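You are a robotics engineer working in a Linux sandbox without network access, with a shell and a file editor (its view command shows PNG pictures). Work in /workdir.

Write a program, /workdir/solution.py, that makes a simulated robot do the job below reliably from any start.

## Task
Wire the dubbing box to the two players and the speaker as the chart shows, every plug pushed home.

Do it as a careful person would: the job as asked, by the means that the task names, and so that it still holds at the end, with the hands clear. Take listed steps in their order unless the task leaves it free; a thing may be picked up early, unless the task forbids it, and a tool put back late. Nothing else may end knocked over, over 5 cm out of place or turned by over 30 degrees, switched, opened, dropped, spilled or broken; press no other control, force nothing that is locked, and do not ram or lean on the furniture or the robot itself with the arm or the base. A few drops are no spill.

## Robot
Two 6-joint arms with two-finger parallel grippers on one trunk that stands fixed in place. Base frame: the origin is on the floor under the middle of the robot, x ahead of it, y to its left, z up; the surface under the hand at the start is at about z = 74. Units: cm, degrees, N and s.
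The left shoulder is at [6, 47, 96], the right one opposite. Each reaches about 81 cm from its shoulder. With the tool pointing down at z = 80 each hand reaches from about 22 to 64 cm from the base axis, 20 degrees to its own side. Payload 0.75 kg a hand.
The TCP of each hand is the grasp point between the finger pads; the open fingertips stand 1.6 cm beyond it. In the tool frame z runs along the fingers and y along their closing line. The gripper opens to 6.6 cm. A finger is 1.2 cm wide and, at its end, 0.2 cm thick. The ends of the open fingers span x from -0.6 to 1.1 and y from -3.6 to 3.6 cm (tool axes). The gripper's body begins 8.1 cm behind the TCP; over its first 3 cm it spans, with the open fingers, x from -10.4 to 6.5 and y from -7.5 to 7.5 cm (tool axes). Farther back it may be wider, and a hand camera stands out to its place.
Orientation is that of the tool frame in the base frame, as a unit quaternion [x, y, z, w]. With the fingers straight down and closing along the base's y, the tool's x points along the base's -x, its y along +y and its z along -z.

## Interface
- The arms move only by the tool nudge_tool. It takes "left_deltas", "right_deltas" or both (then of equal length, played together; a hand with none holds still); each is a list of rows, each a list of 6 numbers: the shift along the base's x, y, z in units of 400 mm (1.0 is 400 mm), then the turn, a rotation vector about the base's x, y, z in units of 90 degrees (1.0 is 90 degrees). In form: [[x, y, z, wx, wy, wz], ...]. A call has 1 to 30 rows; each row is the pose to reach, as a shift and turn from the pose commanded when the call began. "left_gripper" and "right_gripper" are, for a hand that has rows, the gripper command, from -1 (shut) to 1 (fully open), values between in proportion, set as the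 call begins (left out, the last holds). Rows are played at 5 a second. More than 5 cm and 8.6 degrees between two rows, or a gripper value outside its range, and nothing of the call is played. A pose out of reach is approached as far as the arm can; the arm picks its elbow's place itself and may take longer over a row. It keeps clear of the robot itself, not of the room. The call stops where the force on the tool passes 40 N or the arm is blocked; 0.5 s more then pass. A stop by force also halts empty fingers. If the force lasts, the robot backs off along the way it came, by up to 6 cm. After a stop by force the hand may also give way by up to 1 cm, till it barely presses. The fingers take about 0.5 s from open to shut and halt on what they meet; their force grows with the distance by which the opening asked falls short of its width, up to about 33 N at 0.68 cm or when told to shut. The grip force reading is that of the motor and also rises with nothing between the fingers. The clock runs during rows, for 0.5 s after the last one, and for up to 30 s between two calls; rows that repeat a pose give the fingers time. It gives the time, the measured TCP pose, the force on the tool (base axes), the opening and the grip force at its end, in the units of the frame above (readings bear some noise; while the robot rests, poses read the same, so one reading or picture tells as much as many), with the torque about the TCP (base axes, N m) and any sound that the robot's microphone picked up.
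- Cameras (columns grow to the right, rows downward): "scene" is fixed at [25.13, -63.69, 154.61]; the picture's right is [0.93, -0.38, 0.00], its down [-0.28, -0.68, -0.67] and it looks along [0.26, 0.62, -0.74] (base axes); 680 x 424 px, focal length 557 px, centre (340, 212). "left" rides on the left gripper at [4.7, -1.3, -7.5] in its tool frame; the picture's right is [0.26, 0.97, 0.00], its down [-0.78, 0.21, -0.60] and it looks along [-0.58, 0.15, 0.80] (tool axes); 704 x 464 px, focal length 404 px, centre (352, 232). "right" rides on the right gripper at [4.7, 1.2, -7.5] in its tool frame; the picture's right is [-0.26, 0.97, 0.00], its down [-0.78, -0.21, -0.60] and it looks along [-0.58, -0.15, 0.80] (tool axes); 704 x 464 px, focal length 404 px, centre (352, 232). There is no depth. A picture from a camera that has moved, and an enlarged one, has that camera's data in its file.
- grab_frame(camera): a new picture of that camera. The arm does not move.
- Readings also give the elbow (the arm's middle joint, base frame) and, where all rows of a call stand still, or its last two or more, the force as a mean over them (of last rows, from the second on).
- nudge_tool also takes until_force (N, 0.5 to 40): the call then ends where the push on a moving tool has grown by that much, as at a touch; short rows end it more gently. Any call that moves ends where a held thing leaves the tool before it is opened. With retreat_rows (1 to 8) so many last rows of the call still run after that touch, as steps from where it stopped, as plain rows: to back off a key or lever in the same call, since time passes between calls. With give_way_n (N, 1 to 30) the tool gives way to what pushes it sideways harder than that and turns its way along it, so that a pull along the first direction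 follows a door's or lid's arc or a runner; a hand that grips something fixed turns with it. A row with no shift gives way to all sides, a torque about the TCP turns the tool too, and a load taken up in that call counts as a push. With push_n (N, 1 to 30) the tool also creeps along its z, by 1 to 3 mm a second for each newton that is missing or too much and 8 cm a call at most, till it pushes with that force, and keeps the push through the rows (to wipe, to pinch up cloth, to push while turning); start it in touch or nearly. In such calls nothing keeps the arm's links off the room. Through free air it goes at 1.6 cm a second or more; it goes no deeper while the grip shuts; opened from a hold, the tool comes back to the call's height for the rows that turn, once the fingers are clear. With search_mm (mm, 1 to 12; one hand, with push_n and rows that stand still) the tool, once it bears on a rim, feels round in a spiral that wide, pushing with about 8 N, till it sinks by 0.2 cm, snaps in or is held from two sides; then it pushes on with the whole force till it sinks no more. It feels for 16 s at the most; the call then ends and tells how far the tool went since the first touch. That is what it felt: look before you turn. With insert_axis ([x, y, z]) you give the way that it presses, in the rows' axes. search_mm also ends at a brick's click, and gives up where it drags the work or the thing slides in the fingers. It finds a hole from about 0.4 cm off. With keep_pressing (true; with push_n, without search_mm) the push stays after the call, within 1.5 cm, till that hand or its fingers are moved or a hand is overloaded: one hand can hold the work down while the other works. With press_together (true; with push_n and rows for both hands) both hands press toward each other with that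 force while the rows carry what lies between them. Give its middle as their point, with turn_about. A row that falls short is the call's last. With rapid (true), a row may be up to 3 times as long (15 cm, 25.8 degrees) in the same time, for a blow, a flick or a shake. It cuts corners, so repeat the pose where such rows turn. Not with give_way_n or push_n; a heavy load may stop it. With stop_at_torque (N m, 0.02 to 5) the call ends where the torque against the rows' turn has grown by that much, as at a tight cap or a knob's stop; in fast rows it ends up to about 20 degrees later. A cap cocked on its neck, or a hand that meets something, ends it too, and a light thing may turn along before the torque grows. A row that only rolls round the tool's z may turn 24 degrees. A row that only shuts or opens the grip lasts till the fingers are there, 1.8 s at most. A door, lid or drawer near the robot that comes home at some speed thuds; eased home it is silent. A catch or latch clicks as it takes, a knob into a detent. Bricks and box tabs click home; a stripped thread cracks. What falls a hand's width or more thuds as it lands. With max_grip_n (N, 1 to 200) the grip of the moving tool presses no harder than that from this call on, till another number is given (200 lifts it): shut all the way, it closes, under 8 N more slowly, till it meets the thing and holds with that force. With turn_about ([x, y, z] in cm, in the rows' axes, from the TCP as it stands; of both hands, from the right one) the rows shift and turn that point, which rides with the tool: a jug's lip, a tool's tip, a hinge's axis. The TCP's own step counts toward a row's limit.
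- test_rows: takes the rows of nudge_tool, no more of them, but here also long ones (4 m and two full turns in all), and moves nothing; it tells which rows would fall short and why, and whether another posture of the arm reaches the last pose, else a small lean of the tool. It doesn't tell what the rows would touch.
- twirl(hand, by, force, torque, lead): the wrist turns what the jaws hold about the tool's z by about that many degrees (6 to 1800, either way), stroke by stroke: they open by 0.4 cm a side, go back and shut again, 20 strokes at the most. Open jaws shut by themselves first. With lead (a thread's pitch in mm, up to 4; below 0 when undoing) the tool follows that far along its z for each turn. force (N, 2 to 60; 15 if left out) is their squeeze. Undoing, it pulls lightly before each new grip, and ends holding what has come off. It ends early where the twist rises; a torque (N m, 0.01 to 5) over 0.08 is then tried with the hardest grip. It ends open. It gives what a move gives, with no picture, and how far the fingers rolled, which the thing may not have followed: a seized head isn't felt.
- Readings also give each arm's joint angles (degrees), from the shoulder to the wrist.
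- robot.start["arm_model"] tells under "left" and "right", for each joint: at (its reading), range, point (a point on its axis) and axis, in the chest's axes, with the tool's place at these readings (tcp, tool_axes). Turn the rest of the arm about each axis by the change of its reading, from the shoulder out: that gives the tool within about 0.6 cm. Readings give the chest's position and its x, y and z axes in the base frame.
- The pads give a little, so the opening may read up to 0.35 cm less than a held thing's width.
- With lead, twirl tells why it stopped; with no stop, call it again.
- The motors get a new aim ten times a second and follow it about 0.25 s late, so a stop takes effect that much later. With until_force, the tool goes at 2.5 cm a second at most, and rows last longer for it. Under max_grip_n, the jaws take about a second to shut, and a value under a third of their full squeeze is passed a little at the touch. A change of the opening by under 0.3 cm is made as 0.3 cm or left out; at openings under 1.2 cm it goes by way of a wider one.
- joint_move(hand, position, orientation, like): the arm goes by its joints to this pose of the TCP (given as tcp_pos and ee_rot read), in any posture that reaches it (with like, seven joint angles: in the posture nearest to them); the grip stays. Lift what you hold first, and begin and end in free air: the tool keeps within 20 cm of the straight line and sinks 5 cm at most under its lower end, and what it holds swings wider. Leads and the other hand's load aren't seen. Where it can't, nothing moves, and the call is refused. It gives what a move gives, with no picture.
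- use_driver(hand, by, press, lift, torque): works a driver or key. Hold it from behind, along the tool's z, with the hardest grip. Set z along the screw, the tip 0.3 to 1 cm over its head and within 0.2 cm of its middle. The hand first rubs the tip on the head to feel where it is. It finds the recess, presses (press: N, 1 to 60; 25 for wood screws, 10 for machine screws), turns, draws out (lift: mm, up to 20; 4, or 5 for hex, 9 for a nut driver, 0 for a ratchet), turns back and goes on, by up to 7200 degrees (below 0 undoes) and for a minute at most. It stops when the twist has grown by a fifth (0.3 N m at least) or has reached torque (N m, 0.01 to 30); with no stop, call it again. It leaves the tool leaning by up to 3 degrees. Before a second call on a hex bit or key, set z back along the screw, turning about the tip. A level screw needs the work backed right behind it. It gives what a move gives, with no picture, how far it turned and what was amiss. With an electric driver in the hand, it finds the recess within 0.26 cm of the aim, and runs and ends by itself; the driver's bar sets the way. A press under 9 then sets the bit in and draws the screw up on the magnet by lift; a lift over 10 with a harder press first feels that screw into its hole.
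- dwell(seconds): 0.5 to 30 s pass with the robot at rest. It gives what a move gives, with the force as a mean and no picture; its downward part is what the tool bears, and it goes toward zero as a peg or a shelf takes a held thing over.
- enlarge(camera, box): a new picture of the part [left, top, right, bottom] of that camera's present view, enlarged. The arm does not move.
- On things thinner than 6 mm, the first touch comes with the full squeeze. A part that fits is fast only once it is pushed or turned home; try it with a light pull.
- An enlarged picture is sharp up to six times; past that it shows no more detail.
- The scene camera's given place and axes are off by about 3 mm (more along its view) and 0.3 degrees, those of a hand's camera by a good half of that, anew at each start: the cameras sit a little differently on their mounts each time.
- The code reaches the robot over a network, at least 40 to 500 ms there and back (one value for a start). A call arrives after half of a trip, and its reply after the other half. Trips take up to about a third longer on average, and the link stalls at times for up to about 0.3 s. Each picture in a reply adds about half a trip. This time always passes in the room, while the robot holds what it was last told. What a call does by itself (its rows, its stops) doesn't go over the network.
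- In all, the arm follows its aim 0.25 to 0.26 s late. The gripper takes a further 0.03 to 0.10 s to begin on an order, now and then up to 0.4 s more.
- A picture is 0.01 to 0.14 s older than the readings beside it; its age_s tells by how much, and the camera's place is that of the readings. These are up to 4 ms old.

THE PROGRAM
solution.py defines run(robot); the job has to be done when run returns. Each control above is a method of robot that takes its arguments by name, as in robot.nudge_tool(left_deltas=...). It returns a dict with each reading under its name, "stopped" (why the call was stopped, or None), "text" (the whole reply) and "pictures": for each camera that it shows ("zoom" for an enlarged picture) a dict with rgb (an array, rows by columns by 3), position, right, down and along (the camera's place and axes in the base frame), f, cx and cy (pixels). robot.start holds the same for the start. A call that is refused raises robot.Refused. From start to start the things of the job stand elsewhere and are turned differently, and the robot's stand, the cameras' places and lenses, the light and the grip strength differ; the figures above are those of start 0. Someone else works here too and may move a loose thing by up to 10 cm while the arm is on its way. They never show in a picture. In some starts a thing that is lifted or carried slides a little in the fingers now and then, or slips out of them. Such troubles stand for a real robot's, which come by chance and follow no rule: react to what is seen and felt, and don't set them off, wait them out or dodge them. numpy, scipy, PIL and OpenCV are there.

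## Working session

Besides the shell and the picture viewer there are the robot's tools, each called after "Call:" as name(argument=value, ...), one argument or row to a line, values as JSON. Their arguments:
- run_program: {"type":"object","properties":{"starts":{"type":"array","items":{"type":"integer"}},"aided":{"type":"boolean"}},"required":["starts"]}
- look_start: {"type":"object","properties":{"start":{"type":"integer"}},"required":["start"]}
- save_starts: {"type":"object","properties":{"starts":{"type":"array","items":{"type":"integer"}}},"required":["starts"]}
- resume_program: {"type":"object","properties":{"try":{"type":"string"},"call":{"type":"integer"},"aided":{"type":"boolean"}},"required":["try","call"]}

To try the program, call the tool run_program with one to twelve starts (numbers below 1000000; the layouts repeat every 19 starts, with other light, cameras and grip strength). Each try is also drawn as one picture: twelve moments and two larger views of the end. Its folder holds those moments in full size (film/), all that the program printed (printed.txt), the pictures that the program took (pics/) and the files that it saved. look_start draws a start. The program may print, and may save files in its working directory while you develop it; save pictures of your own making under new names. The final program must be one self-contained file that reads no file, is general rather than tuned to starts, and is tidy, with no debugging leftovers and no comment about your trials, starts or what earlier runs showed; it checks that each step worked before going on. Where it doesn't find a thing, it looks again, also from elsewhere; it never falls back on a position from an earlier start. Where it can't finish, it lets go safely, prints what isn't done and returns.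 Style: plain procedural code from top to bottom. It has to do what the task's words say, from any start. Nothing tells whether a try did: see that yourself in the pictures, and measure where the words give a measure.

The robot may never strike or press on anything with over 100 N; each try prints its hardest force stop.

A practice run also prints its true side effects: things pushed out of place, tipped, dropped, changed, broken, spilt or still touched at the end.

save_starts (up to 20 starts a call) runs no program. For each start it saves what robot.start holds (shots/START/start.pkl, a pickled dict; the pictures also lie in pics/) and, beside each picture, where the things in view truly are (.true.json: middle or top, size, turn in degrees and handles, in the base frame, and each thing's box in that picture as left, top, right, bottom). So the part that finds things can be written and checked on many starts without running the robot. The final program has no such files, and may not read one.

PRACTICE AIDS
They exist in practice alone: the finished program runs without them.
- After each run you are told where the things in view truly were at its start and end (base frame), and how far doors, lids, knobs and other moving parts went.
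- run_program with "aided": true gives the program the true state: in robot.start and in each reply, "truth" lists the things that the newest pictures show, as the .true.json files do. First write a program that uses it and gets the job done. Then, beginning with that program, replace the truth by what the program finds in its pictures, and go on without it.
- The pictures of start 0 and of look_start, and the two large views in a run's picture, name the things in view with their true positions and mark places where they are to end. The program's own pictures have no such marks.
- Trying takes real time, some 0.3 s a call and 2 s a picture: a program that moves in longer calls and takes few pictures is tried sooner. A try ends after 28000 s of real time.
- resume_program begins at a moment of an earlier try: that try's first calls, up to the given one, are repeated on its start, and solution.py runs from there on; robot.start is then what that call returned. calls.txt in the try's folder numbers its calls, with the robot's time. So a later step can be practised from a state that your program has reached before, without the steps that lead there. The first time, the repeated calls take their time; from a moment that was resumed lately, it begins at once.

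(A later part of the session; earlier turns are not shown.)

```bash
cd /workdir; for s in 198 194 196 200 4 6 191; do echo == $s; awk '/DROP|HOME/{p=1} p' runs/025_start$s/dbg.txt | grep "DROP\|found\|cord\|tow\|pull\|!!\|Error\|line " | sed 's/(.* hand): the force on.*got//; s/np.float64//' | cut -c1-130 | tail -22; done
```

```text
== 198
[85 144s]  found green 2 [([18.5, 23.5, 75.1] 72, 0.99)] [[18.6, 23.3, 74.7], [49.9, 14.5, 78.2]]
[89 149s]  found green 1 [([18.5, 23.5, 75.2] 73, 0.98)] [[18.6, 23.3, 74.7], [49.9, 14.5, 78.2]]
[91 151s]   tow 4 (inf,)
[95 155s]  found green 1 [([18.5, 23.5, 75.3] 73, 1.0)] [[18.6, 23.3, 74.7], [49.9, 14.5, 78.2]]
[97 157s]   tow 4 (inf,)
[101 161s]  found green 1 [([18.5, 23.5, 75.3] 72, 0.95)] [[18.6, 23.3, 74.7], [49.9, 14.5, 78.2]]
[105 166s]  found green 1 [([18.5, 23.5, 75.2] 73, 1.0)] [[18.6, 23.3, 74.7], [49.9, 14.5, 78.2]]
[107 168s]   tow 4 (inf,)
[111 172s]  found green 1 [([18.5, 23.5, 75.2] 72, 0.95)] [[18.6, 23.3, 74.7], [49.9, 14.5, 78.2]]
[115 176s]  found green 1 [([18.5, 23.5, 75.2] 72, 0.96)] [[18.6, 23.3, 74.7], [49.9, 14.5, 78.2]]
[119 181s]  found green 1 [([18.5, 23.5, 75.1] 72, 0.97)] [[18.6, 23.3, 74.7], [49.9, 14.5, 78.2]]
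[123 185s]  found green 1 [([18.5, 23.5, 75.2] 72, 0.94)] [[18.6, 23.3, 74.7], [49.9, 14.5, 78.2]]
[127 189s]  found green 1 [([18.5, 23.5, 75.3] 72, 0.99)] [[18.6, 23.3, 74.7], [49.9, 14.5, 78.2]]
[129 191s]   tow 4 (inf,)
[133 195s]  found green 1 [([18.5, 23.5, 75.3] 73, 0.98)] [[18.6, 23.3, 74.7], [49.9, 14.5, 78.2]]
[137 200s]  found green 1 [([18.5, 23.5, 75.3] 73, 0.99)] [[18.6, 23.3, 74.7], [49.9, 14.5, 78.2]]
[139 202s]   tow 4 (inf,)
[143 206s]  found green 1 [([18.5, 23.5, 75.2] 72, 0.97)] [[18.6, 23.3, 74.7], [49.9, 14.5, 78.2]]
== 194
[133 227s]    !! right ['heard: snap'] [57.2 -20.37 78.74]
[153 254s]  found orange 7 [([45.6, 10.9, 74.6] 80, 1.0)] 
[166 278s] DROP True
[198 327s]  found orange 13 [] 
[204 334s]   cord end [28.04 -20.76 74.42] [-0.98 -0.2 0.] 8
[207 340s]   tow 35 ((0.30000001192092896), 2)
[207 340s]   pull 1.58 [29.87 -19.95 74.42] [17. 0. 0.]
[212 348s]   cord grip [-0.12 0.14 0.15] 0.14 [-3.97 -4.22 6.16] True
[214 357s]   towed 0.25
[249 408s]  found orange 15 [] [[24.8, -19.0, 46.8]]
[255 415s]   cord end [28.04 -18.37 74.42] [-1. -0.01 0.] 8
[258 422s]   tow 21 ((0.30000001192092896), 2)
[258 422s]   pull 1.56 [29.99 -17.92 74.42] [17. 0. 0.]
[262 433s]   cord grip [-0.06 0.02 0.13] 0.18 [0.31 -0.72 9.17] True
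[264 442s]   towed 0.3
[299 495s]  found orange 15 [] 
[305 502s]   cord end [28.04 -16.97 74.42] [-1. -0.02 0.] 8
[308 509s]   tow 21 ((0.75), 5)
[308 509s]   pull 1.68 [32.62 -17.95 74.42] [17. 0. 0.]
[312 519s]   cord grip [-0.02 0.01 0.11] 0.23 [-3.8 -2.98 8.72] True
[314 528s]   towed 0.32
[345 574s]  found orange 13 [] [[25.0, -16.3, 46.3]]
== 196
[88 163s] DROP False
[89 165s]    !! right ['heard: thud'] [21.93 10.27 88.94]
[121 222s]  found green 13 [] [[55.8, 14.7, 78.2], [25.4, 2.9, 25.2]]
[126 230s]   cord end [27.74 4.65 74.92] [-0.97 -0.25 0.] 8
[128 232s]   tow 37 ((0.30000001192092896), 2)
[128 232s]   pull 2.23 [29.67 5.16 74.92] [15.97 5.81 0.]
[132 243s]   cord grip [-0.13 0.16 -0.1] 0.11 [0.12 0.41 2.69] True
[134 248s]    !! left ["stopped in row 3 "] [32.23 6.5 77.1]
[134 248s]   towed 0.24
[169 304s]  found green 15 [] [[55.8, 14.7, 78.2], [25.3, 4.7, 25.5]]
[174 312s]   cord end [27.73 6.24 74.92] [-0.98 -0.19 0.] 8
[176 314s]   tow 37 ((0.6000000238418579), 4)
[176 314s]   pull 2.07 [31.58 7.25 74.92] [15.97 5.81 0.]
[180 325s]   cord grip [-0.04 0.07 -0.01] 0.08 [1.33 -0.28 2.97] True
[182 335s]   towed 0.08
[217 391s]  found green 15 [] [[55.8, 14.7, 78.2], [25.1, 10.6, 32.3]]
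[220 397s]   cord end [27.73 11.09 74.92] [-1. 0.05 0.] 8
[222 399s]   tow 36 ((0.30000001192092896), 2)
[222 399s]   pull 1.66 [29.61 11.8 74.92] [17. 0. 0.]
[226 411s]   cord grip [-0.13 0.03 -0.08] 0.0 [-2.48 4.74 2.79] True
[228 420s]   towed 0.0
[263 478s]  found green 15 [] [[55.8, 14.7, 78.2], [25.1, 11.8, 32.9]]
== 200
[138 230s]  found white 18 [] [[19.6, -13.7, 60.9], [54.9, -12.5, 78.2]]
[144 238s]   cord end [22.76 -14.64 74.69] [-0.92 0.39 0.] 8
[147 244s]   tow 33 ((0.3722746028992552), 2)
[147 244s]   pull 1.92 [24.66 -15.26 74.69] [18.39 -15.43 0.]
[151 255s]   cord grip [-0.03 -0.09 0.04] 0.2 [1.16 -0.34 8.83] True
[153 262s]    !! right ["stopped in row 7 "] [32.5 -21.81 77.77]
[153 262s]   towed 0.31
[198 335s]  found white 19 [] [[19.8, -17.5, 68.8], [54.9, -12.5, 78.2]]
[204 344s]   cord end [22.76 -19.03 74.69] [-0.85 0.53 0.] 8
[207 350s]   tow 41 ((0.30061199421917545), 2)
[207 350s]   pull 1.92 [24.74 -19.34 74.69] [24. 0. 0.]
[211 358s]   cord grip [0.11 -0.14 0.03] 0.0 [-1.15 -0.76 6.19] True
[213 362s]    !! right ["stopped in row 3 "] [26.61 -19.35 76.3]
[213 362s]   towed 0.0
[252 422s]  found white 17 [] [[20.4, -18.8, 69.1], [54.9, -12.5, 78.2]]
[258 430s]   cord end [22.76 -19.82 74.69] [-0.88 0.47 0.] 8
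[261 436s]   tow 41 ((0.6000000238418579), 4)
[261 436s]   pull 2.29 [26.69 -20.5 74.69] [17. 0. 0.]
[265 445s]   cord grip [0.02 -0.09 0.03] 0.0 [-0.63 -0.1 8.] True
[267 449s]    !! right ["stopped in row 3 "] [28.49 -20.2 76.5]
[267 449s]   towed 0.0
[308 513s]  found white 18 [] [[20.3, -19.7, 69.6], [54.9, -12.5, 78.2]]
== 4
[202 292s]   cord grip [0.02 -0.09 0.05] 0.21 [2.25 1.39 8.49] True
[204 300s]    !! right ["stopped in row 9 "] [43.05 -16.01 76.13]
[204 300s]   towed 0.31
[243 356s]  found white 17 [([49., -14.6, 74.7] -176, 0.6)] [[24.7, -14.7, 62.5], [59.9, -12.5, 78.2]]
[288 426s]  found white 18 [([63.5, 15.5, 74.6] -152, 0.67), ([66.9, 17.3, 74.6] 27, 0.67), ([58.7, -15., 74.8] -15, 0.6)] [[24.7,
[290 429s]   tow 12 (inf,)
[335 489s]  found white 20 [] [[24.7, -14.7, 62.5], [59.9, -12.5, 78.2]]
[342 497s]   cord end [28.05 -14.62 74.4] [-1. 0.09 0.] 8
[345 504s]   tow 38 ((0.30000001192092896), 2)
[345 504s]   pull 1.56 [30.02 -14.29 74.4] [17. 0. 0.]
[349 514s]   cord grip [0.04 -0.08 0.04] 0.0 [-3.87 -4.31 3.16] True
[351 521s]    !! right ["stopped in row 7 "] [40.28 -14.18 75.91]
[351 521s]   towed 0.0
[398 590s]  found white 19 [([25., 20.5, 74.6] -100, 0.63)] [[24.6, -13.8, 63.7], [59.9, -12.5, 78.2]]
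[428 632s]  found white 13 [] [[24.6, -13.8, 63.7], [59.9, -12.5, 78.2]]
[435 641s]   cord end [28.05 -13.42 74.4] [-1. 0.09 0.] 8
[438 647s]   tow 41 ((0.6000000238418579), 4)
[438 647s]   pull 1.56 [32. -12.77 74.4] [17. 0. 0.]
[442 658s]   cord grip [0. -0.1 0.02] 0.0 [-3.48 -3.78 4.11] True
[444 664s]    !! right ["stopped in row 6 "] [40.81 -12.76 75.73]
[444 664s]   towed 0.0
[478 714s]  found white 13 [] [[24.6, -13.1, 64.0], [59.9, -12.5, 78.2]]
== 6
[141 217s]  found blue 17 [] [[59.9, -29.5, 78.2], [24.7, -23.7, 59.5]]
[150 231s]   cord end [27.82 -22.47 74.8] [-0.98 -0.21 0.] 8
[152 232s]   tow 18 ((0.30000001192092896), 2)
[152 232s]   pull 1.62 [29.81 -22.27 74.8] [17. 0. 0.]
[156 243s]   cord grip [-0.01 -0.1 0.02] 0.09 [0.85 2.69 6.53] True
[158 251s]    !! right ["stopped in row 8 "] [42.69 -22.46 76.25]
[158 251s]   towed 0.09
[189 299s]  found blue 14 [] [[59.9, -29.5, 78.2], [24.5, -22.1, 64.6]]
[196 311s]   cord end [27.82 -22.2 74.8] [-0.98 0.21 0.] 8
[198 312s]   tow 17 ((0.6000000238418579), 4)
[198 312s]   pull 1.59 [31.78 -21.77 74.8] [17. 0. 0.]
[202 323s]   cord grip [-0.13 0.13 0.03] 0.0 [-4.79 -3.37 6.59] True
[204 330s]    !! right ["stopped in row 6 "] [40.42 -21.72 76.09]
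[204 330s]   towed 0.0
[233 369s]  found blue 13 [] [[59.9, -29.5, 78.2], [24.6, -22.2, 64.7]]
[240 380s]   cord end [27.82 -22.21 74.8] [-0.98 0.21 0.] 8
[242 382s]   tow 17 ((0.8999999761581421), 6)
[242 382s]   pull 1.63 [33.78 -21.65 74.8] [17. 0. 0.]
[246 393s]   cord grip [-0.12 0.04 0.05] 0.0 [1.25 0.52 4.05] True
[248 400s]    !! right ["stopped in row 6 "] [42.79 -21.78 76.12]
[248 400s]   towed 0.0
[277 440s]  found blue 13 [] [[59.9, -29.5, 78.2], [24.5, -21.9, 63.2]]
== 191
[178 304s]   pull 1.92 [25.4 -10.28 74.24] [18.39 -15.43 0.]
[182 314s]   cord grip [-0.11 -0.18 0.28] 0.27 [-1.68 -1.02 13.92] True
[184 321s]    !! right ["stopped in row 7 "] [34.08 -17.65 77.27]
[184 321s]   towed 0.36
[196 344s]  found orange 5 [([28.2, -16.3, 74.1] -141, 0.76)] 
[225 397s]  found orange 12 [] [[54.9, -15.5, 78.2]]
[231 406s]   cord end [23.91 -13.52 74.24] [-0.98 0.2 0.] 8
[234 412s]   tow 35 ((0.30000001192092896), 2)
[234 412s]   pull 1.92 [25.91 -13.55 74.24] [24. 0. 0.]
[238 423s]   cord grip [0.02 -0.21 0.28] 0.0 [-4.64 -6.95 13.58] True
[240 435s]    !! right ["stopped in row 14 "] [48.24 -13.36 75.74]
[240 435s]   towed 0.0
[248 451s]  found orange 3 [([45.6, -6.5, 74.5] 110, 0.7), ([46.3, -7.7, 74.3] -52, 0.6)] 
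[254 464s]  found orange 2 [([46.5, -9., 74.5] 116, 0.63)] 
[293 522s]  found orange 16 [] [[54.9, -15.5, 78.2]]
[299 530s]   cord end [23.91 -14.12 74.24] [-0.99 -0.11 0.] 8
[302 537s]   tow 32 ((0.75), 5)
[302 537s]   pull 2.22 [28.7 -12.78 74.24] [17. 0. 0.]
[306 548s]   cord grip [-0.08 -0.06 0.28] 0.0 [1.77 0.07 10.54] True
[308 553s]    !! right ["stopped in row 4 "] [33.14 -12.68 75.72]
[308 553s]   towed 0.0
[345 608s]  found orange 15 [] 
```

```bash
cd /workdir && wc -l src/*.py && ls
```

```text
   53 src/dbg.py
  289 src/p1_arm.py
  269 src/p2_sockets.py
  173 src/p3_room.py
  327 src/p4_plugs.py
  127 src/p5_a_planning.py
  123 src/p5_b_searching.py
  160 src/p5_c_handling.py
  192 src/p6_plugging.py
  144 src/p7_job.py
 1857 total
build.py
dev
pics
runs
shots
solution.py
src
src_v1
src_v2
src_v3
src_v4
start0
view
```

```bash
cd /workdir && cat src/p5_b_searching.py src/p5_c_handling.py
```

```text
# ---------------------------------------------------------------- searching the table

def look_down(cell, spot, heading=0.0):
    """A picture of the table round a spot, by whichever arm has the better view of it."""
    spot = np.array([max(spot[0] - 2, PLATFORM_FRONT + 1.5), spot[1], cell["table"]])
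    spot[0] -= np.clip(3 - clearance(cell, spot), 0, 10)
    lean = np.radians(np.interp(spot[0] - PLATFORM_FRONT, [2, 12], [-36, -12]))
    options = [(vantage(cell, arm, spot, 28, heading, lean, FULL_OPENING), arm) for arm in cell["arms"].values()
               if arm["side"] * spot[1] > -16]
    (cost, p, axes), arm = min(options, key=lambda option: option[0][0] + 1.5 * option[1]["parked"])
    return look(arm) if cost < np.inf and travel(cell, arm, p, axes, FULL_OPENING) else None


def near_edge(cell, step):
    """Points along the near edge of the table, as far as it is not under the robot's platform."""
    near, left = table_corner(cell)
    return np.array([(max(near, PLATFORM_FRONT) + 2, y, cell["table"]) for y in np.arange(left - 2, -62, -step)])


def sweep(cell, hints, heading=0.0):
    """Pictures that together show the whole table in front of the units, beginning with the hinted spots."""
    grid = np.vstack([near_edge(cell, 4) + [x, 0, 0] for x in range(0, 40, 3)])
    hints = np.array([np.r_[hint[:2], cell["table"]] for hint in hints])
    unseen = np.vstack([hints, grid[clearance(cell, grid) > 3]])
    margin = np.array([[1.5, 2.5, 0], [1.5, -2.5, 0], [-1.5, 2.5, 0], [-1.5, -2.5, 0], [0, 0, 0]])
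    while len(unseen):
        far = np.linalg.norm(unseen[:, None] - hints, axis=2).min(1)
        spot = unseen[far.argmin()]
        if far.min() > 0:
            spot = unseen[np.linalg.norm(unseen - spot, axis=1) < 14].mean(0)
        view = look_down(cell, spot, heading)
        apart = np.linalg.norm(unseen - spot, axis=1)
        seen = apart < apart.min() + 4
        if view:
            seen |= in_sight(cell, view, unseen[:, None] + margin).all(1) & (unit(unseen - view["at"])[:, 2] < -0.65)
            yield view
        unseen = unseen[~seen]


def loose_plugs(cell, view, colour):
    """The plugs of a colour in a picture, without those that stand in sockets."""
    seated = np.array([seated_middle(cell, k) - view["at"] for k in cell["wiring"][colour] if k in cell["plugged"]])
    return [plug for plug in find_lying(cell, view, colour)
            if all(np.linalg.norm(np.cross(ray, unit(plug["middle"] - view["at"]))) > 1.6 for ray in seated)]


def find_plugs(cell, colour, count, mirages, heading=0.0):
    """Look for a lead's loose plugs: where they were last seen and, if none is there, all over the table."""
    hints = cell["last seen"][colour][::-1] or [np.array([middle_line(cell), 0, cell["table"]])]
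    plugs = []
    number = 0  #DBG
    for number, view in enumerate(sweep(cell, hints, heading), 1):
        for plug in loose_plugs(cell, view, colour):
            if sum(np.linalg.norm(plug["middle"] - other) < 2 for other in mirages) < 1 + (plug["sureness"] > 0.9):
                same = [other for other in plugs if np.linalg.norm((plug["middle"] - other["middle"])[:2]) < 1.2]
                if not same:
                    plugs.append(plug)
                elif plug["sureness"] > same[0]["sureness"]:
                    same[0].update(plug)
        sure = sum(plug["sureness"] > 0.8 for plug in plugs)
        if sure >= count or (sure and number >= len(hints)) or (plugs and colour != "white" and number > len(hints)):
            break
    plugs = sorted(plugs, key=lambda plug: -plug["sureness"])
    D(" found", colour, number, [(f["middle"].round(1), int(np.degrees(bearing(f["axis"]))), round(float(f["sureness"]), 2)) for f in plugs[:3]], TRUE(colour))  #DBG
    return plugs[:count]


def look_closely(cell, arm, plug, backwards):
    """The plug as seen from just above it, or None if it is not there."""
    heading = bearing(plug["axis"]) + np.pi * backwards
    cost, p, axes = vantage(cell, arm, plug["middle"], 15, heading, 0, 5.0)
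    if cost == np.inf or not travel(cell, arm, p, axes, 5.0):
        return None
    found = loose_plugs(cell, look(arm), plug["colour"])
    D("  close", cost, [(f["middle"], int(np.degrees(bearing(f["axis"]))), round(float(f["sureness"]), 2)) for f in found[:3]], TRUE(plug["colour"]))  #DBG
    found = [(np.linalg.norm(other["middle"] - plug["middle"]), other) for other in found
             if other["sureness"] > (0.7 if plug["colour"] == "white" else 0.6)]
    gap, nearest = min(found, key=lambda pair: pair[0] - 10 * pair[1]["sureness"], default=(np.inf, None))
    return nearest if gap < 5 else None


def along_cord(cell, plug):
    """Follow a cord by eye from its plug. Yields each picture, with the cord's points as far as they are known by then."""
    colour, cord = plug["colour"], plug["middle"] + np.outer([SLEEVE_END + 1, SLEEVE_END], plug["axis"])
    for _ in range(6):
        heading = bearing(cord[-1] - cord[-2])
        view = look_down(cell, cord[-1] + 5 * level(heading))
        more = trace_cord(cell, view, colour, cord[-1], heading) if view else []
        if len(more) < 4 or len(cord) > CORD_LENGTH[colour]:
            return
        cord = np.vstack([cord[:-1], more])[:CORD_LENGTH[colour] + 1]
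        yield view, cord[1:]


def cord_end(colour, before, last, unseen):
    """The pose that a plug would have where its cord is last seen; unseen is how much of the cord lies beyond."""
    axis = unit(last - before)
    D("  cord end", last, axis, unseen)  #DBG
    return {"colour": colour, "middle": last - SLEEVE_END * axis, "axis": axis, "unseen": unseen}


def from_socket(cell, colour):
    """Where a lead is lost from sight when it is followed from its plugged end."""
    for k in set(cell["wiring"][colour]) & set(cell["plugged"]):
        seated = {"colour": colour, "middle": seated_middle(cell, k), "axis": socket_axes(cell, k)[:, 0]}
        for _, cord in list(along_cord(cell, seated))[-1:]:
            return cord_end(colour, *cord[-2:], CORD_LENGTH[colour] - len(cord))
    return None


def over_edge(cell, colour):
    """Where a lead runs over the table's near edge, if it does."""
    edge = near_edge(cell, 0.2) + CORD_RADIUS * UP
    for spot in near_edge(cell, 9)[1::2]:
        view = look_down(cell, spot + [6, 0, 0])
        if view:
            shares = sample(colour_share(cell, view, colour), project(view, edge)) * in_sight(cell, view, edge)
            cord = max((trace_cord(cell, view, colour, edge[shares.argmax()], heading) for heading in (0, 0.9, -0.9)), key=len)
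            if shares.max() > 0.6 and len(cord) > 4:
                return cord_end(colour, cord[2], cord[0], 8)
    return None


# ---------------------------------------------------------------- taking and laying down

HIGHEST_LIFT = 56.0
SNAG = 7            # N; a rise of the pull that tells of a caught cord
LIGHT_GRIP = 6      # N; a lead that catches on something slips out of this grip before it can drag a unit along


def grip_place(cell, plug):
    """How far along its body a plug is best taken, with the least of other cords in the fingers' way."""
    view = plug["sights"][0][0]
    mask, places = lead_mask(cell, view), np.array([-0.4, -0.65, -0.1, -0.9])
    taken = np.array([clutter(view, mask, plug["middle"] + s * plug["axis"], plug["axis"], 0.85) for s in places])
    D("  clutter", taken)  #DBG
    return places[np.argmin(taken + 0.2 * np.abs(places - places[0]))]


def close_on(arm, p, axes):
    """Lower the open fingers to a pose and shut them. False if they don't get there."""
    above = p + 1.4 * unit(UP - axes[2, 1] * axes[:, 1])
    for _ in range(3):
        if not move(arm, (above, axes), opening=PICK_OPENING):
            return False
        aside = abs((tool_pose(arm)[0] - p) @ axes[:, 1])
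        if aside < 0.2:
            break
    if aside > 0.6 or not move(arm, (p, axes), step=0.6, load=np.zeros(6)):
        return False
    D("  down", (tool_pose(arm)[0] - p) @ axes, (tool_pose(arm)[0] - p)[2], arm["force"])  #DBG
    return -1.0 < (tool_pose(arm)[0] - p)[2] < 0.65 and grip(arm, 0)


def pick_up(cell, arm, plug, lean, backwards, roll):
    """Take a lying plug by its body and lift it."""
    held = dict(ideal_hold(lean, backwards, grip_place(cell, plug)), colour=plug["colour"])
    p, axes = holding_pose(held, plug["middle"], plug["axis"], roll)
    if not travel(cell, arm, p + 1.3 * (UP - axes[:, 2]), axes, 3.0):
        return False
    view = look(arm)
    sight = (view, colour_signal(view, plug["colour"])[0])
    again = fit_lying(cell, plug["sights"] + [sight], plug["colour"], plug["middle"], plug["axis"])
    D("  pick refit", again["middle"] - plug["middle"], "h", again["middle"][2] - cell["table"], "pitch", again["axis"][2], again["match"], plug["match"])  #DBG
    if again["match"] < 0.62 * plug["match"]:
        return False
    p, axes = above_table(cell, *holding_pose(held, again["middle"] - 0.1 * UP, again["axis"], roll), -0.3 - 0.5 * abs(roll))
    if not close_on(arm, p, axes) or not 0.95 < arm["opening"] < 1.4:
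        D("  bad grip", arm["opening"])  #DBG
        let_go(arm)
        return False
    arm["held"] = dict(held, middle=held["middle"] - max((tool_pose(arm)[0] - p)[2], 0) * UP @ axes)
    return lift_clear(cell, arm, plug)


def lift_clear(cell, arm, plug):
    """Lift the plug just taken. If another cord comes up with it, put it back and have it towed out from there."""
    p, axes = tool_pose(arm)
    for lift in (2 * (UP - axes[:, 2]), 4 * UP):
        view = shift_tool(arm, lift, step=1.0) and measure_held(arm)
        if not view or tries(cell, plug["middle"]) > 2 or not caught_cord(cell, view, arm["held"]):
            return bool(view)
    D("  CAUGHT")  #DBG
    move(arm, (p + 0.3 * UP, axes), step=1.0, load=np.zeros(6))
    let_go(arm)
    if tries(cell, plug["middle"]) == 0:
        cell["tried"].append(plug["middle"])
    return False


def let_go(arm):
    """Open the fingers a little and draw them back."""
    arm["held"] = None
    for _ in range(3):
        if arm["opening"] < PICK_OPENING - 0.4:
            grip(arm, PICK_OPENING, max_grip_n=200)
    return shift_tool(arm, 1.2 * UP - 2.8 * tool_pose(arm)[1][:, 2], step=1.0)


def carry(cell, arm, p, axes):
    """Lift the held plug till its lead hangs clear of the others. Come down to a pose so that the cord is laid out behind."""
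    colour = arm["held"]["colour"]
    over = p - min(0.3 * CORD_LENGTH[colour], 15) * unit(axes @ arm["held"]["axis"] * [1, 1, 0])
    over[0] = max(over[0] - max(12 - clearance(cell, over), 0), min(p[0], PLATFORM_FRONT + 16))
    out = (over - arm["shoulder"]) * [1, 1, 0]
    over -= unit(out) * max(np.linalg.norm(out) - max(np.linalg.norm((p - arm["shoulder"])[:2]), 48), 0)
    tops = np.array([tool_pose(arm)[0], over])
    cell["last seen"][colour][-1] = over
    for top in tops:
        top[2] = cell["table"] + min(CORD_LENGTH[colour] + 11, HIGHEST_LIFT) / (1 + cell["slips"] % 3)
        while slack(cell, colour, top) < 6 + 0.15 * CORD_LENGTH[colour] and top[2] > cell["table"] + CRUISE_HEIGHT:
            top[2] -= 1
    D("  carry", tops[0].round(), tops[1].round(), p.round())  #DBG
    arrived = go_round(cell, arm, p, axes, 0, tops, max_grip_n=LIGHT_GRIP)
    grip(arm, 0, max_grip_n=200)
    return arrived and arm["opening"] > 0.15


def lay_down(cell, arm, plan):
    """Lay the held plug on the table: at a handy place, or failing that, where it lay."""
    plug = plan["plug"]
    back = holding_pose(arm["held"], plug["middle"], plug["axis"], plan["grasp"][2])
    for pose in (plan_laying(cell, arm, plan), back):
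        if pose and arm["opening"] > 0.15 and carry(cell, arm, pose[0] + 3 * UP, pose[1]):
            move(arm, above_table(cell, *pose, 0.3), step=0.8, load=np.zeros(6))
            return True
    return False


def plan_tow(cell, plug, view, cord):
    """The arm, the tool pose and the pull with which to draw a plug into the open by its cord."""
    colour, mask = plug["colour"], lead_mask(cell, view)
    best = (np.inf,)
    for k in range(2, len(cord) - 1):
        axis = unit(cord[k - 1] - cord[k + 1])
        cost = 0.15 * k + 10 * clutter(view, mask, cord[k], axis, 0.6) + 3 * tries(cell, cord[k])
        for arm, lean, backwards in product(cell["arms"].values(), np.radians([0, 20, -20]), (False, True)):
            if cost < best[0]:
                held = ideal_hold(lean, backwards, 0.0)
                taking, roll = best_roll(cell, arm, held, cord[k] + 0.3 * UP, axis, (0, 6, -6), 80)
                taking += cost + abs(lean) + 0.5 * arm["parked"]
                if taking < best[0]:
                    best = (taking, k, arm, *holding_pose(held, cord[k] + 0.3 * UP, axis, roll))
    D("  tow", len(cord), best[:2])  #DBG
    if best[0] == np.inf:
        return None
    _, k, arm, p, axes = best
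    points, pulls, unseen = hand_points(PICK_OPENING), [], plug.get("unseen", 0)
    origin, tail = plug["middle"] + unseen * plug["axis"], unseen + k - SLEEVE_END
    for length, heading in product((9, 13, 17, 24), np.radians(range(0, 360, 20))):
        pull = length * level(heading)
        towards, spare = cord[k] + pull - origin, slack(cell, colour, cord[k] + pull) - tail
        drawn = np.linalg.norm(towards) - tail
        after = origin + max(drawn, 0) * unit(towards)
        cost = max(awkwardness(cell, arm, p + part * pull + lift * UP, axes, points) for part, lift in ((0.4, 2), (1, 0)))
        cost += 0.3 * max(abs(after[0] - middle_line(cell)) - 4, 0) + 0.1 * max(12 - abs(after[1]), abs(after[1]) - 35, 0)
        cost += 0.5 * max(7 - drawn, 0) + max(3 - spare, 0) + 0.08 * length
        pulls.append((cost if spare > 0 else np.inf, pull))
    cost, pull = min(pulls, key=lambda option: option[0])
    D("  pull", cost, cord[k], pull)  #DBG
    return (arm, p, axes, pull) if cost < np.inf else None


def tow(cell, plug):
    """Draw a plug that can't be taken as it lies into the open. The pull ends if the cord catches."""
    plan = next(filter(None, (plan_tow(cell, plug, view, cord) for view, cord in along_cord(cell, plug))), None)
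    if not plan:
        return False
    arm, p, axes, pull = plan
    cell["tried"].append(p + axes @ GRIP_POINT)
    if not travel(cell, arm, p + 2.5 * UP, axes, PICK_OPENING):
        return False
    p, axes = above_table(cell, p - UP, axes, -0.3)
    taken = close_on(arm, p, axes) and arm["opening"] < 0.55
    D("  cord grip", tool_pose(arm)[0] - p, arm["opening"], arm["force"], taken)  #DBG
    if taken:
        move(arm, (p + 2 * UP, axes), (p + 2 * UP + 2 * unit(pull), axes), step=1.2, max_grip_n=LIGHT_GRIP)
        cell["snags"] += not move(arm, (p + pull + 2 * UP, axes), until_force=SNAG + 2 * min(cell["snags"], 3))
        D("  towed", arm["opening"])  #DBG
        cell["last seen"][plug["colour"]].append(plug["middle"] + 0.7 * pull)
    return let_go(arm) and taken
```

```bash
cd /workdir && cat src/p5_a_planning.py src/p7_job.py; cat dev/e9.py
```

```text
# ---------------------------------------------------------------- planning grasps

PLUGGING_LEANS = np.radians([25, 31, 37, 20])       # between the fingers and the normal to a plug that can be pushed in
OTHER_LEANS = np.radians([12, 0, -12, -25])
PICK_OPENING = 2.3
CORD_LENGTH = {"red": 27, "yellow": 28, "white": 44, "blue": 46, "orange": 65, "green": 74}


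def lean_of(held):
    return np.arctan2(held["axis"][2], -held["axis"][0])


def ideal_hold(lean, backwards=False, along=-0.3):
    """A plug's pose in the tool frame when it is taken with this lean, so far along its body."""
    axis = np.array([-np.cos(lean), 0, np.sin(lean)]) * (-1 if backwards else 1)
    return {"middle": GRIP_POINT - along * axis, "axis": axis}


def holding_pose(held, middle, axis, roll):
    """The tool pose that gives a held plug this middle and axis, with the hand rolled about the plug."""
    in_tool = unit([0, 1, 0] - held["axis"][1] * held["axis"]) * -np.sign(held["axis"][0])
    in_room = turn_matrix(roll * axis) @ unit(np.cross(UP, axis))
    axes = np.stack([axis, in_room, np.cross(axis, in_room)], 1) @ [held["axis"], in_tool, np.cross(held["axis"], in_tool)]
    return middle - axes @ held["middle"], axes


def above_table(cell, p, axes, gap):
    """The tool pose, raised if need be till the open fingertips are that far above the table."""
    lowest = (p + hand_points(PICK_OPENING)[:8] @ axes.T)[:, 2].min()
    return p + max(cell["table"] + gap - lowest, 0) * UP, axes


def best_roll(cell, arm, held, middle, axis, rolls, price):
    """The cost and the roll of the best way to hold a plug at a pose; price is the cost of a radian's roll, squared."""
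    points, best = hand_points(PICK_OPENING), (np.inf, 0.0)
    for roll in sorted(np.radians(rolls), key=abs):
        if price * roll**2 < best[0]:
            p, axes = holding_pose(held, middle, axis, roll)
            cost = price * roll**2 + 0.5 * awkwardness(cell, arm, p - 2 * axis + 2 * UP, axes)
            if cost < best[0]:
                best = min(best, (cost + awkwardness(cell, arm, p, axes, points), roll))
    return best


def picking(cell, arm, held, plug, steepest=14):
    return best_roll(cell, arm, held, plug["middle"], plug["axis"], range(-steepest, steepest + 1, 7), 40)


def plugging(cell, arm, held, k, short=0.0):
    """Cost and roll for a plug that is so far short of home. One that is held near its front only goes part of the way."""
    into, short = socket_axes(cell, k)[:, 0], short + max((GRIP_POINT - held["middle"]) @ held["axis"] + 0.35, 0)
    return best_roll(cell, arm, held, seated_middle(cell, k) - short * into, into, range(-45, 46, 5), 3)


def tries(cell, spot):
    """How often something has been tried at a spot."""
    return sum(np.linalg.norm((spot - other)[:2]) < 2 for other in cell["tried"])


def plan_move(cell, plugs, sockets, takers=HANDS):
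    """Choose the plug to take next, the arm and grasp for it, and its socket.

    Where the arm that can reach a socket can't take the plug as it lies, the plug is first laid down elsewhere."""
    arms = cell["arms"].values()
    goals = [{"cost": plugging(cell, arm, ideal_hold(lean), k)[0] + 3 * abs(lean - PLUGGING_LEANS[0]),
              "plugger": arm, "lean": lean, "socket": k} for arm, lean, k in product(arms, PLUGGING_LEANS, sockets)]
    goals = [goal for goal in goals if goal["cost"] < min(g["cost"] for g in goals if g["socket"] == goal["socket"]) + 3]
    plans = []
    for plug in plugs if goals else []:
        def far(goal):
            return 0.02 * np.linalg.norm(plug["middle"] - cell["sockets"][goal["socket"]])

        options = []
        for goal in goals:
            cost, roll = picking(cell, goal["plugger"], ideal_hold(goal["lean"]), plug)
            cost += 0.5 * goal["plugger"]["parked"] if goal["plugger"]["hand"] in takers else np.inf
            options.append(dict(goal, cost=goal["cost"] + far(goal) + cost, arm=goal["plugger"], direct=True,
                                grasp=(goal["lean"], False, roll)))
        if min(option["cost"] for option in options) == np.inf:
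            goal = min(goals, key=lambda goal: goal["cost"] + 4 * far(goal))
            for hand, lean, backwards in product(takers, np.r_[PLUGGING_LEANS, OTHER_LEANS], (False, True)):
                arm = cell["arms"][hand]
                cost, roll = picking(cell, arm, ideal_hold(lean, backwards), plug, 28)
                options.append(dict(goal, cost=cost + abs(lean - 0.4) + 2 * backwards + 3 + 9 * (arm is goal["plugger"]),
                                    arm=arm, direct=False, grasp=(lean, backwards, roll)))
        plan = dict(min(options, key=lambda option: option["cost"]), plug=plug)
        plan["cost"] += 10 * (1 - plug["sureness"]) + 8 * tries(cell, plug["middle"])
        plans.append(plan)
    return min(plans, key=lambda plan: plan["cost"], default=None)


def slack(cell, colour, spot):
    """How much of a lead's cord is left over when it runs straight from its plugged end to a spot."""
    ends = [seated_middle(cell, k) + SLEEVE_END * socket_axes(cell, k)[:, 0]
            for k in cell["wiring"][colour] if k in cell["plugged"]]
    return min([CORD_LENGTH[colour] - np.linalg.norm(spot - end) for end in ends], default=np.inf)


def plan_laying(cell, arm, plan):
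    """The tool pose that lays the held plug down at a free place, for the plugging arm to take it from there."""
    colour, origin = plan["plug"]["colour"], plan["plug"]["middle"]
    others = [spot for spots in cell["last seen"].values() for spot in spots]
    options = []
    for x, y, heading in product(middle_line(cell) + np.arange(-9, 10, 3), range(-30, 31, 4), np.radians(range(-90, 91, 30))):
        spot = np.array([x, y, cell["table"] + BODY_RADIUS])
        trailing = unit(spot - origin + 6 * plan["plug"]["axis"])
        cost = 0.02 * np.linalg.norm(spot - origin) + 0.05 * np.linalg.norm(spot - cell["sockets"][plan["socket"]])
        cost += 0.25 * max(18 - clearance(cell, spot), 0) + 0.8 * (1 - trailing @ level(heading))
        cost += 0.7 * max(8 - slack(cell, colour, spot + SLEEVE_END * level(heading)), 0)
        options.append((cost + sum(0.6 * max(8 - np.linalg.norm(spot - other), 0) for other in others), spot, heading))
    best = (np.inf, None)
    for cost, spot, heading in sorted(options, key=lambda option: option[0]):
        if cost > best[0] - 0.3:
            break
        laying, roll = best_roll(cell, arm, arm["held"], spot, level(heading), range(-36, 37, 12), 3)
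        cost += laying
        for swing, weight in ((0, 0.6), (0.6, 0.25), (-0.6, 0.25)):
            if cost < best[0]:
                taking = picking(cell, plan["plugger"], ideal_hold(plan["lean"]), {"middle": spot, "axis": level(heading + swing)})
                cost += weight * (min(taking[0], 6) if swing else taking[0])
        if cost < best[0]:
            best = (cost, holding_pose(arm["held"], spot, level(heading), roll))
            chosen = (*spot[:2], np.degrees(heading), np.degrees(roll))  #DBG
    if best[1] is not None: D("  lay at", np.array(chosen), "cost", best[0])  #DBG
    return best[1]


# ---------------------------------------------------------------- the job

# The wiring chart: each lead's two sockets. The leads are listed in the order in which they are laid.
CHART = {"red": ("tape RIGHT", "port 1"), "yellow": ("video VIDEO", "port 6"), "white": ("tape LEFT", "port 2"),
         "blue": ("video LEFT", "port 5"), "orange": ("video RIGHT", "port 4"), "green": ("speaker INPUT", "port 3")}

# Poses of the left hand from which it surveys the units (x, y, z, heading, lean, roll); the right hand's are mirrored.
SURVEY = [(28, 38, 97, 0, 10, 0), (28, 25, 100, -40, 0, 0), (30, 20, 92, -45, 25, 0),
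          (31, 2, 92, -15, 20, -30), (30, 10, 95, 35, 10, 0), (30, 22, 90, 0, 25, 15)]

TIME_LIMIT = 3000       # s; after this nothing new is begun


def time_is_up(cell):
    return any(arm["clock"] > TIME_LIMIT for arm in cell["arms"].values())


def survey(cell):
    """Look at the units from several sides with both hands; find the sockets and the arms' errors."""
    arms = cell["arms"].values()
    for arm in arms:
        arm["parked"] = move(arm, parking_pose(arm), step=3.5, opening=FULL_OPENING)
    for change in ((0, 0, 0, 0, 0, 0), (3, 5, 1, 8, 4, 0), (-2, -4, 3, -5, -6, 0)):
        for arm in arms:
            for pose in np.add(SURVEY, change) * [1, arm["side"], 1, arm["side"], 1, arm["side"]]:
                move(arm, (pose[:3], tool_frame(*np.radians(pose[3:]))), step=3.5)
                view = look(arm)
                cell["views"].append(dict(view, collars=find_collars(view)))
            arm["parked"] = move(arm, parking_pose(arm), step=3.5)
            arm["cast"] = white_balance(cell["views"][-len(SURVEY):])
        found = calibrate(cell) and np.bincount(SOCKET_UNIT, cell["sightings"]).min() >= 2
        if "fit" in cell: D("survey", found, "table", cell["table"], cell["sightings"], (cell["units"] * [1, 1, 57.3]).ravel(), cell["fit"][1].mean())  #DBG
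        if found:
            return True
    return False


def look_over_table(cell):
    """Note where the plugs of all leads lie."""
    for view in sweep(cell, [np.array([middle_line(cell), y, cell["table"]]) for y in (26, -26)]):
        for colour, spots in cell["last seen"].items():
            for plug in find_lying(cell, view, colour):
                if plug["sureness"] > 0.82 and all(np.linalg.norm((plug["middle"] - spot)[:2]) > 1.6 for spot in spots):
                    spots.append(plug["middle"])
        if all(len(spots) >= 2 for spots in cell["last seen"].values()):
            break
    D("overview", {colour: len(spots) for colour, spots in cell["last seen"].items()})  #DBG


def confirm(cell, plan, sockets):
    """Look closely at the chosen plug with the hand that is to take it, and plan anew. None if it is not there."""
    for only in (False, True):
        if plan["cost"] == np.inf:
            break
        arm = plan["arm"]
        plug = look_closely(cell, arm, plan["plug"], plan["grasp"][1])
        plan = plug and plan_move(cell, [plug], sockets, [arm["hand"]] if only else HANDS)
        if plan is None or plan["arm"] is arm:
            break
    return plan


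def carry_out(cell, plan):
    """Take a plug and plug it in, or lay it down where it can be taken better."""
    arm, plug, k = plan["arm"], plan["plug"], plan["socket"]
    if pick_up(cell, arm, plug, *plan["grasp"]) and plan["direct"] and plug_in(cell, arm, k):
        if not cell["plugged"][k]:
            press_home(cell, k, plug["colour"])
    elif not arm["held"]:
        cell["tried"].append(plug["middle"])
    else:
        if not lay_down(cell, arm, plan):
            D(" LOST")  #DBG
            cell["slips"] += 1
        cell["last seen"][plug["colour"]].append(tool_pose(arm)[0])
        let_go(arm)


def wire_lead(cell, colour, heading):
    """Plug in the ends of one lead that are still loose; heading is the side from which they are looked for."""
    mirages, hauls = [], 0
    cell.update(tried=[], slips=0, snags=0)
    for _ in range(14):
        SAVE(cell)  #DBG
        sockets = [k for k in cell["wiring"][colour] if k not in cell["plugged"]]
        if not sockets or time_is_up(cell):
            return
        plugs = find_plugs(cell, colour, len(sockets), mirages, heading)
        if not plugs:
            hidden = hauls < 3 and (over_edge(cell, colour) or from_socket(cell, colour))
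            if not hidden:
                return
            tow(cell, hidden)
            hauls += 1
            continue
        first = plan_move(cell, plugs, sockets)
        if first is None:
            return
        cell["last seen"][colour] = [plug["middle"] for plug in sorted(plugs, key=lambda plug: plug is first["plug"])]
        plan = confirm(cell, first, sockets)
        if plan: D(" PLAN", colour, plan["arm"]["hand"], "direct" if plan["direct"] else "for " + plan["plugger"]["hand"], SOCKET_NAME[plan["socket"]], np.degrees(plan["grasp"]), plan["cost"])  #DBG
        if plan is None:
            mirages.append(first["plug"]["middle"])
        elif plan["cost"] == np.inf or tries(cell, plan["plug"]["middle"]) % 3 == 2:
            cell["tried"].append(plan["plug"]["middle"])
            tow(cell, plan["plug"])
        else:
            carry_out(cell, plan)


def left_to_do(cell):
    return ["%s lead in %s" % (colour, SOCKET_NAME[k]) for colour, sockets in cell["wiring"].items() for k in sockets
            if not cell["plugged"].get(k)]


def run(robot):
    # "plugged" tells, for each socket that holds a plug, whether the plug is home.
    cell = {"arms": {hand: new_arm(robot, hand) for hand in HANDS}, "table": 74.0, "views": [], "plugged": {},
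            "wiring": {colour: [SOCKET_NAME.index(name) for name in names] for colour, names in CHART.items()},
            "last seen": {colour: [] for colour in CHART}}
    if not survey(cell):
        print("Not done: the sockets were not found, so nothing is wired.")
        return
    look_over_table(cell)
    arms = cell["arms"].values()
    colour_of = {k: colour for colour, sockets in cell["wiring"].items() for k in sockets}
    for heading in np.radians([0, 45, -45] * 2):
        for colour in CHART:
            if not any("pop" in arm["heard"] for arm in arms):      # a plug that pops out is seen to first
                wire_lead(cell, colour, heading)
        D("ROUND", left_to_do(cell))  #DBG
        for arm in arms:
            arm["heard"].clear()
        for k in sorted(cell["plugged"]):
            press_home(cell, k, colour_of[k])
        if time_is_up(cell) or not left_to_do(cell) and not any("pop" in arm["heard"] for arm in arms):
            break
    for arm in arms:
        if not arm["parked"] and not park(cell, arm):
            shift_tool(arm, 12 * UP)
    D("END", left_to_do(cell), "cpu", time.process_time())  #DBG
    print("Not done: " + ", ".join(left_to_do(cell)) if left_to_do(cell) else "All twelve plugs are home.")

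def run(robot):
    global TIME_LIMIT
    TIME_LIMIT = 800
    cell = {"arms": {hand: new_arm(robot, hand) for hand in HANDS}, "table": 74.0, "views": [], "plugged": {},
            "wiring": {colour: [SOCKET_NAME.index(name) for name in names] for colour, names in CHART.items()},
            "last seen": {colour: [] for colour in CHART}}
    survey(cell)
    look_over_table(cell)
    colour = {191: "orange", 194: "orange", 200: "white", 4: "white", 6: "blue"}.get(START(), "green")
    both = cell["wiring"][colour]
    if START() not in (198, 203):
        cell["wiring"][colour] = both[:1] if START() in (190, 196) else both[1:]
        wire_lead(cell, colour, 0.0)
        k = cell["wiring"][colour][0]
        cell["wiring"][colour] = both
        rest = [j for j in both if j != k]
        plan = confirm(cell, plan_move(cell, find_plugs(cell, colour, 1, []), rest), rest)
        arm = plan["arm"]
        if pick_up(cell, arm, plan["plug"], *plan["grasp"]):
            y = np.clip(cell["sockets"][k][1], -22, 22)
            D("DROP", go_round(cell, arm, np.array([table_corner(cell)[0] - 2.2, y, 90]), tool_frame(-arm["side"] * np.pi / 2, 0.0), 0))
            grip(arm, 6)
            robot.dwell(seconds=2)
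            let_go(arm)
    wire_lead(cell, colour, 0.0)
    D("END", cell["plugged"])
```

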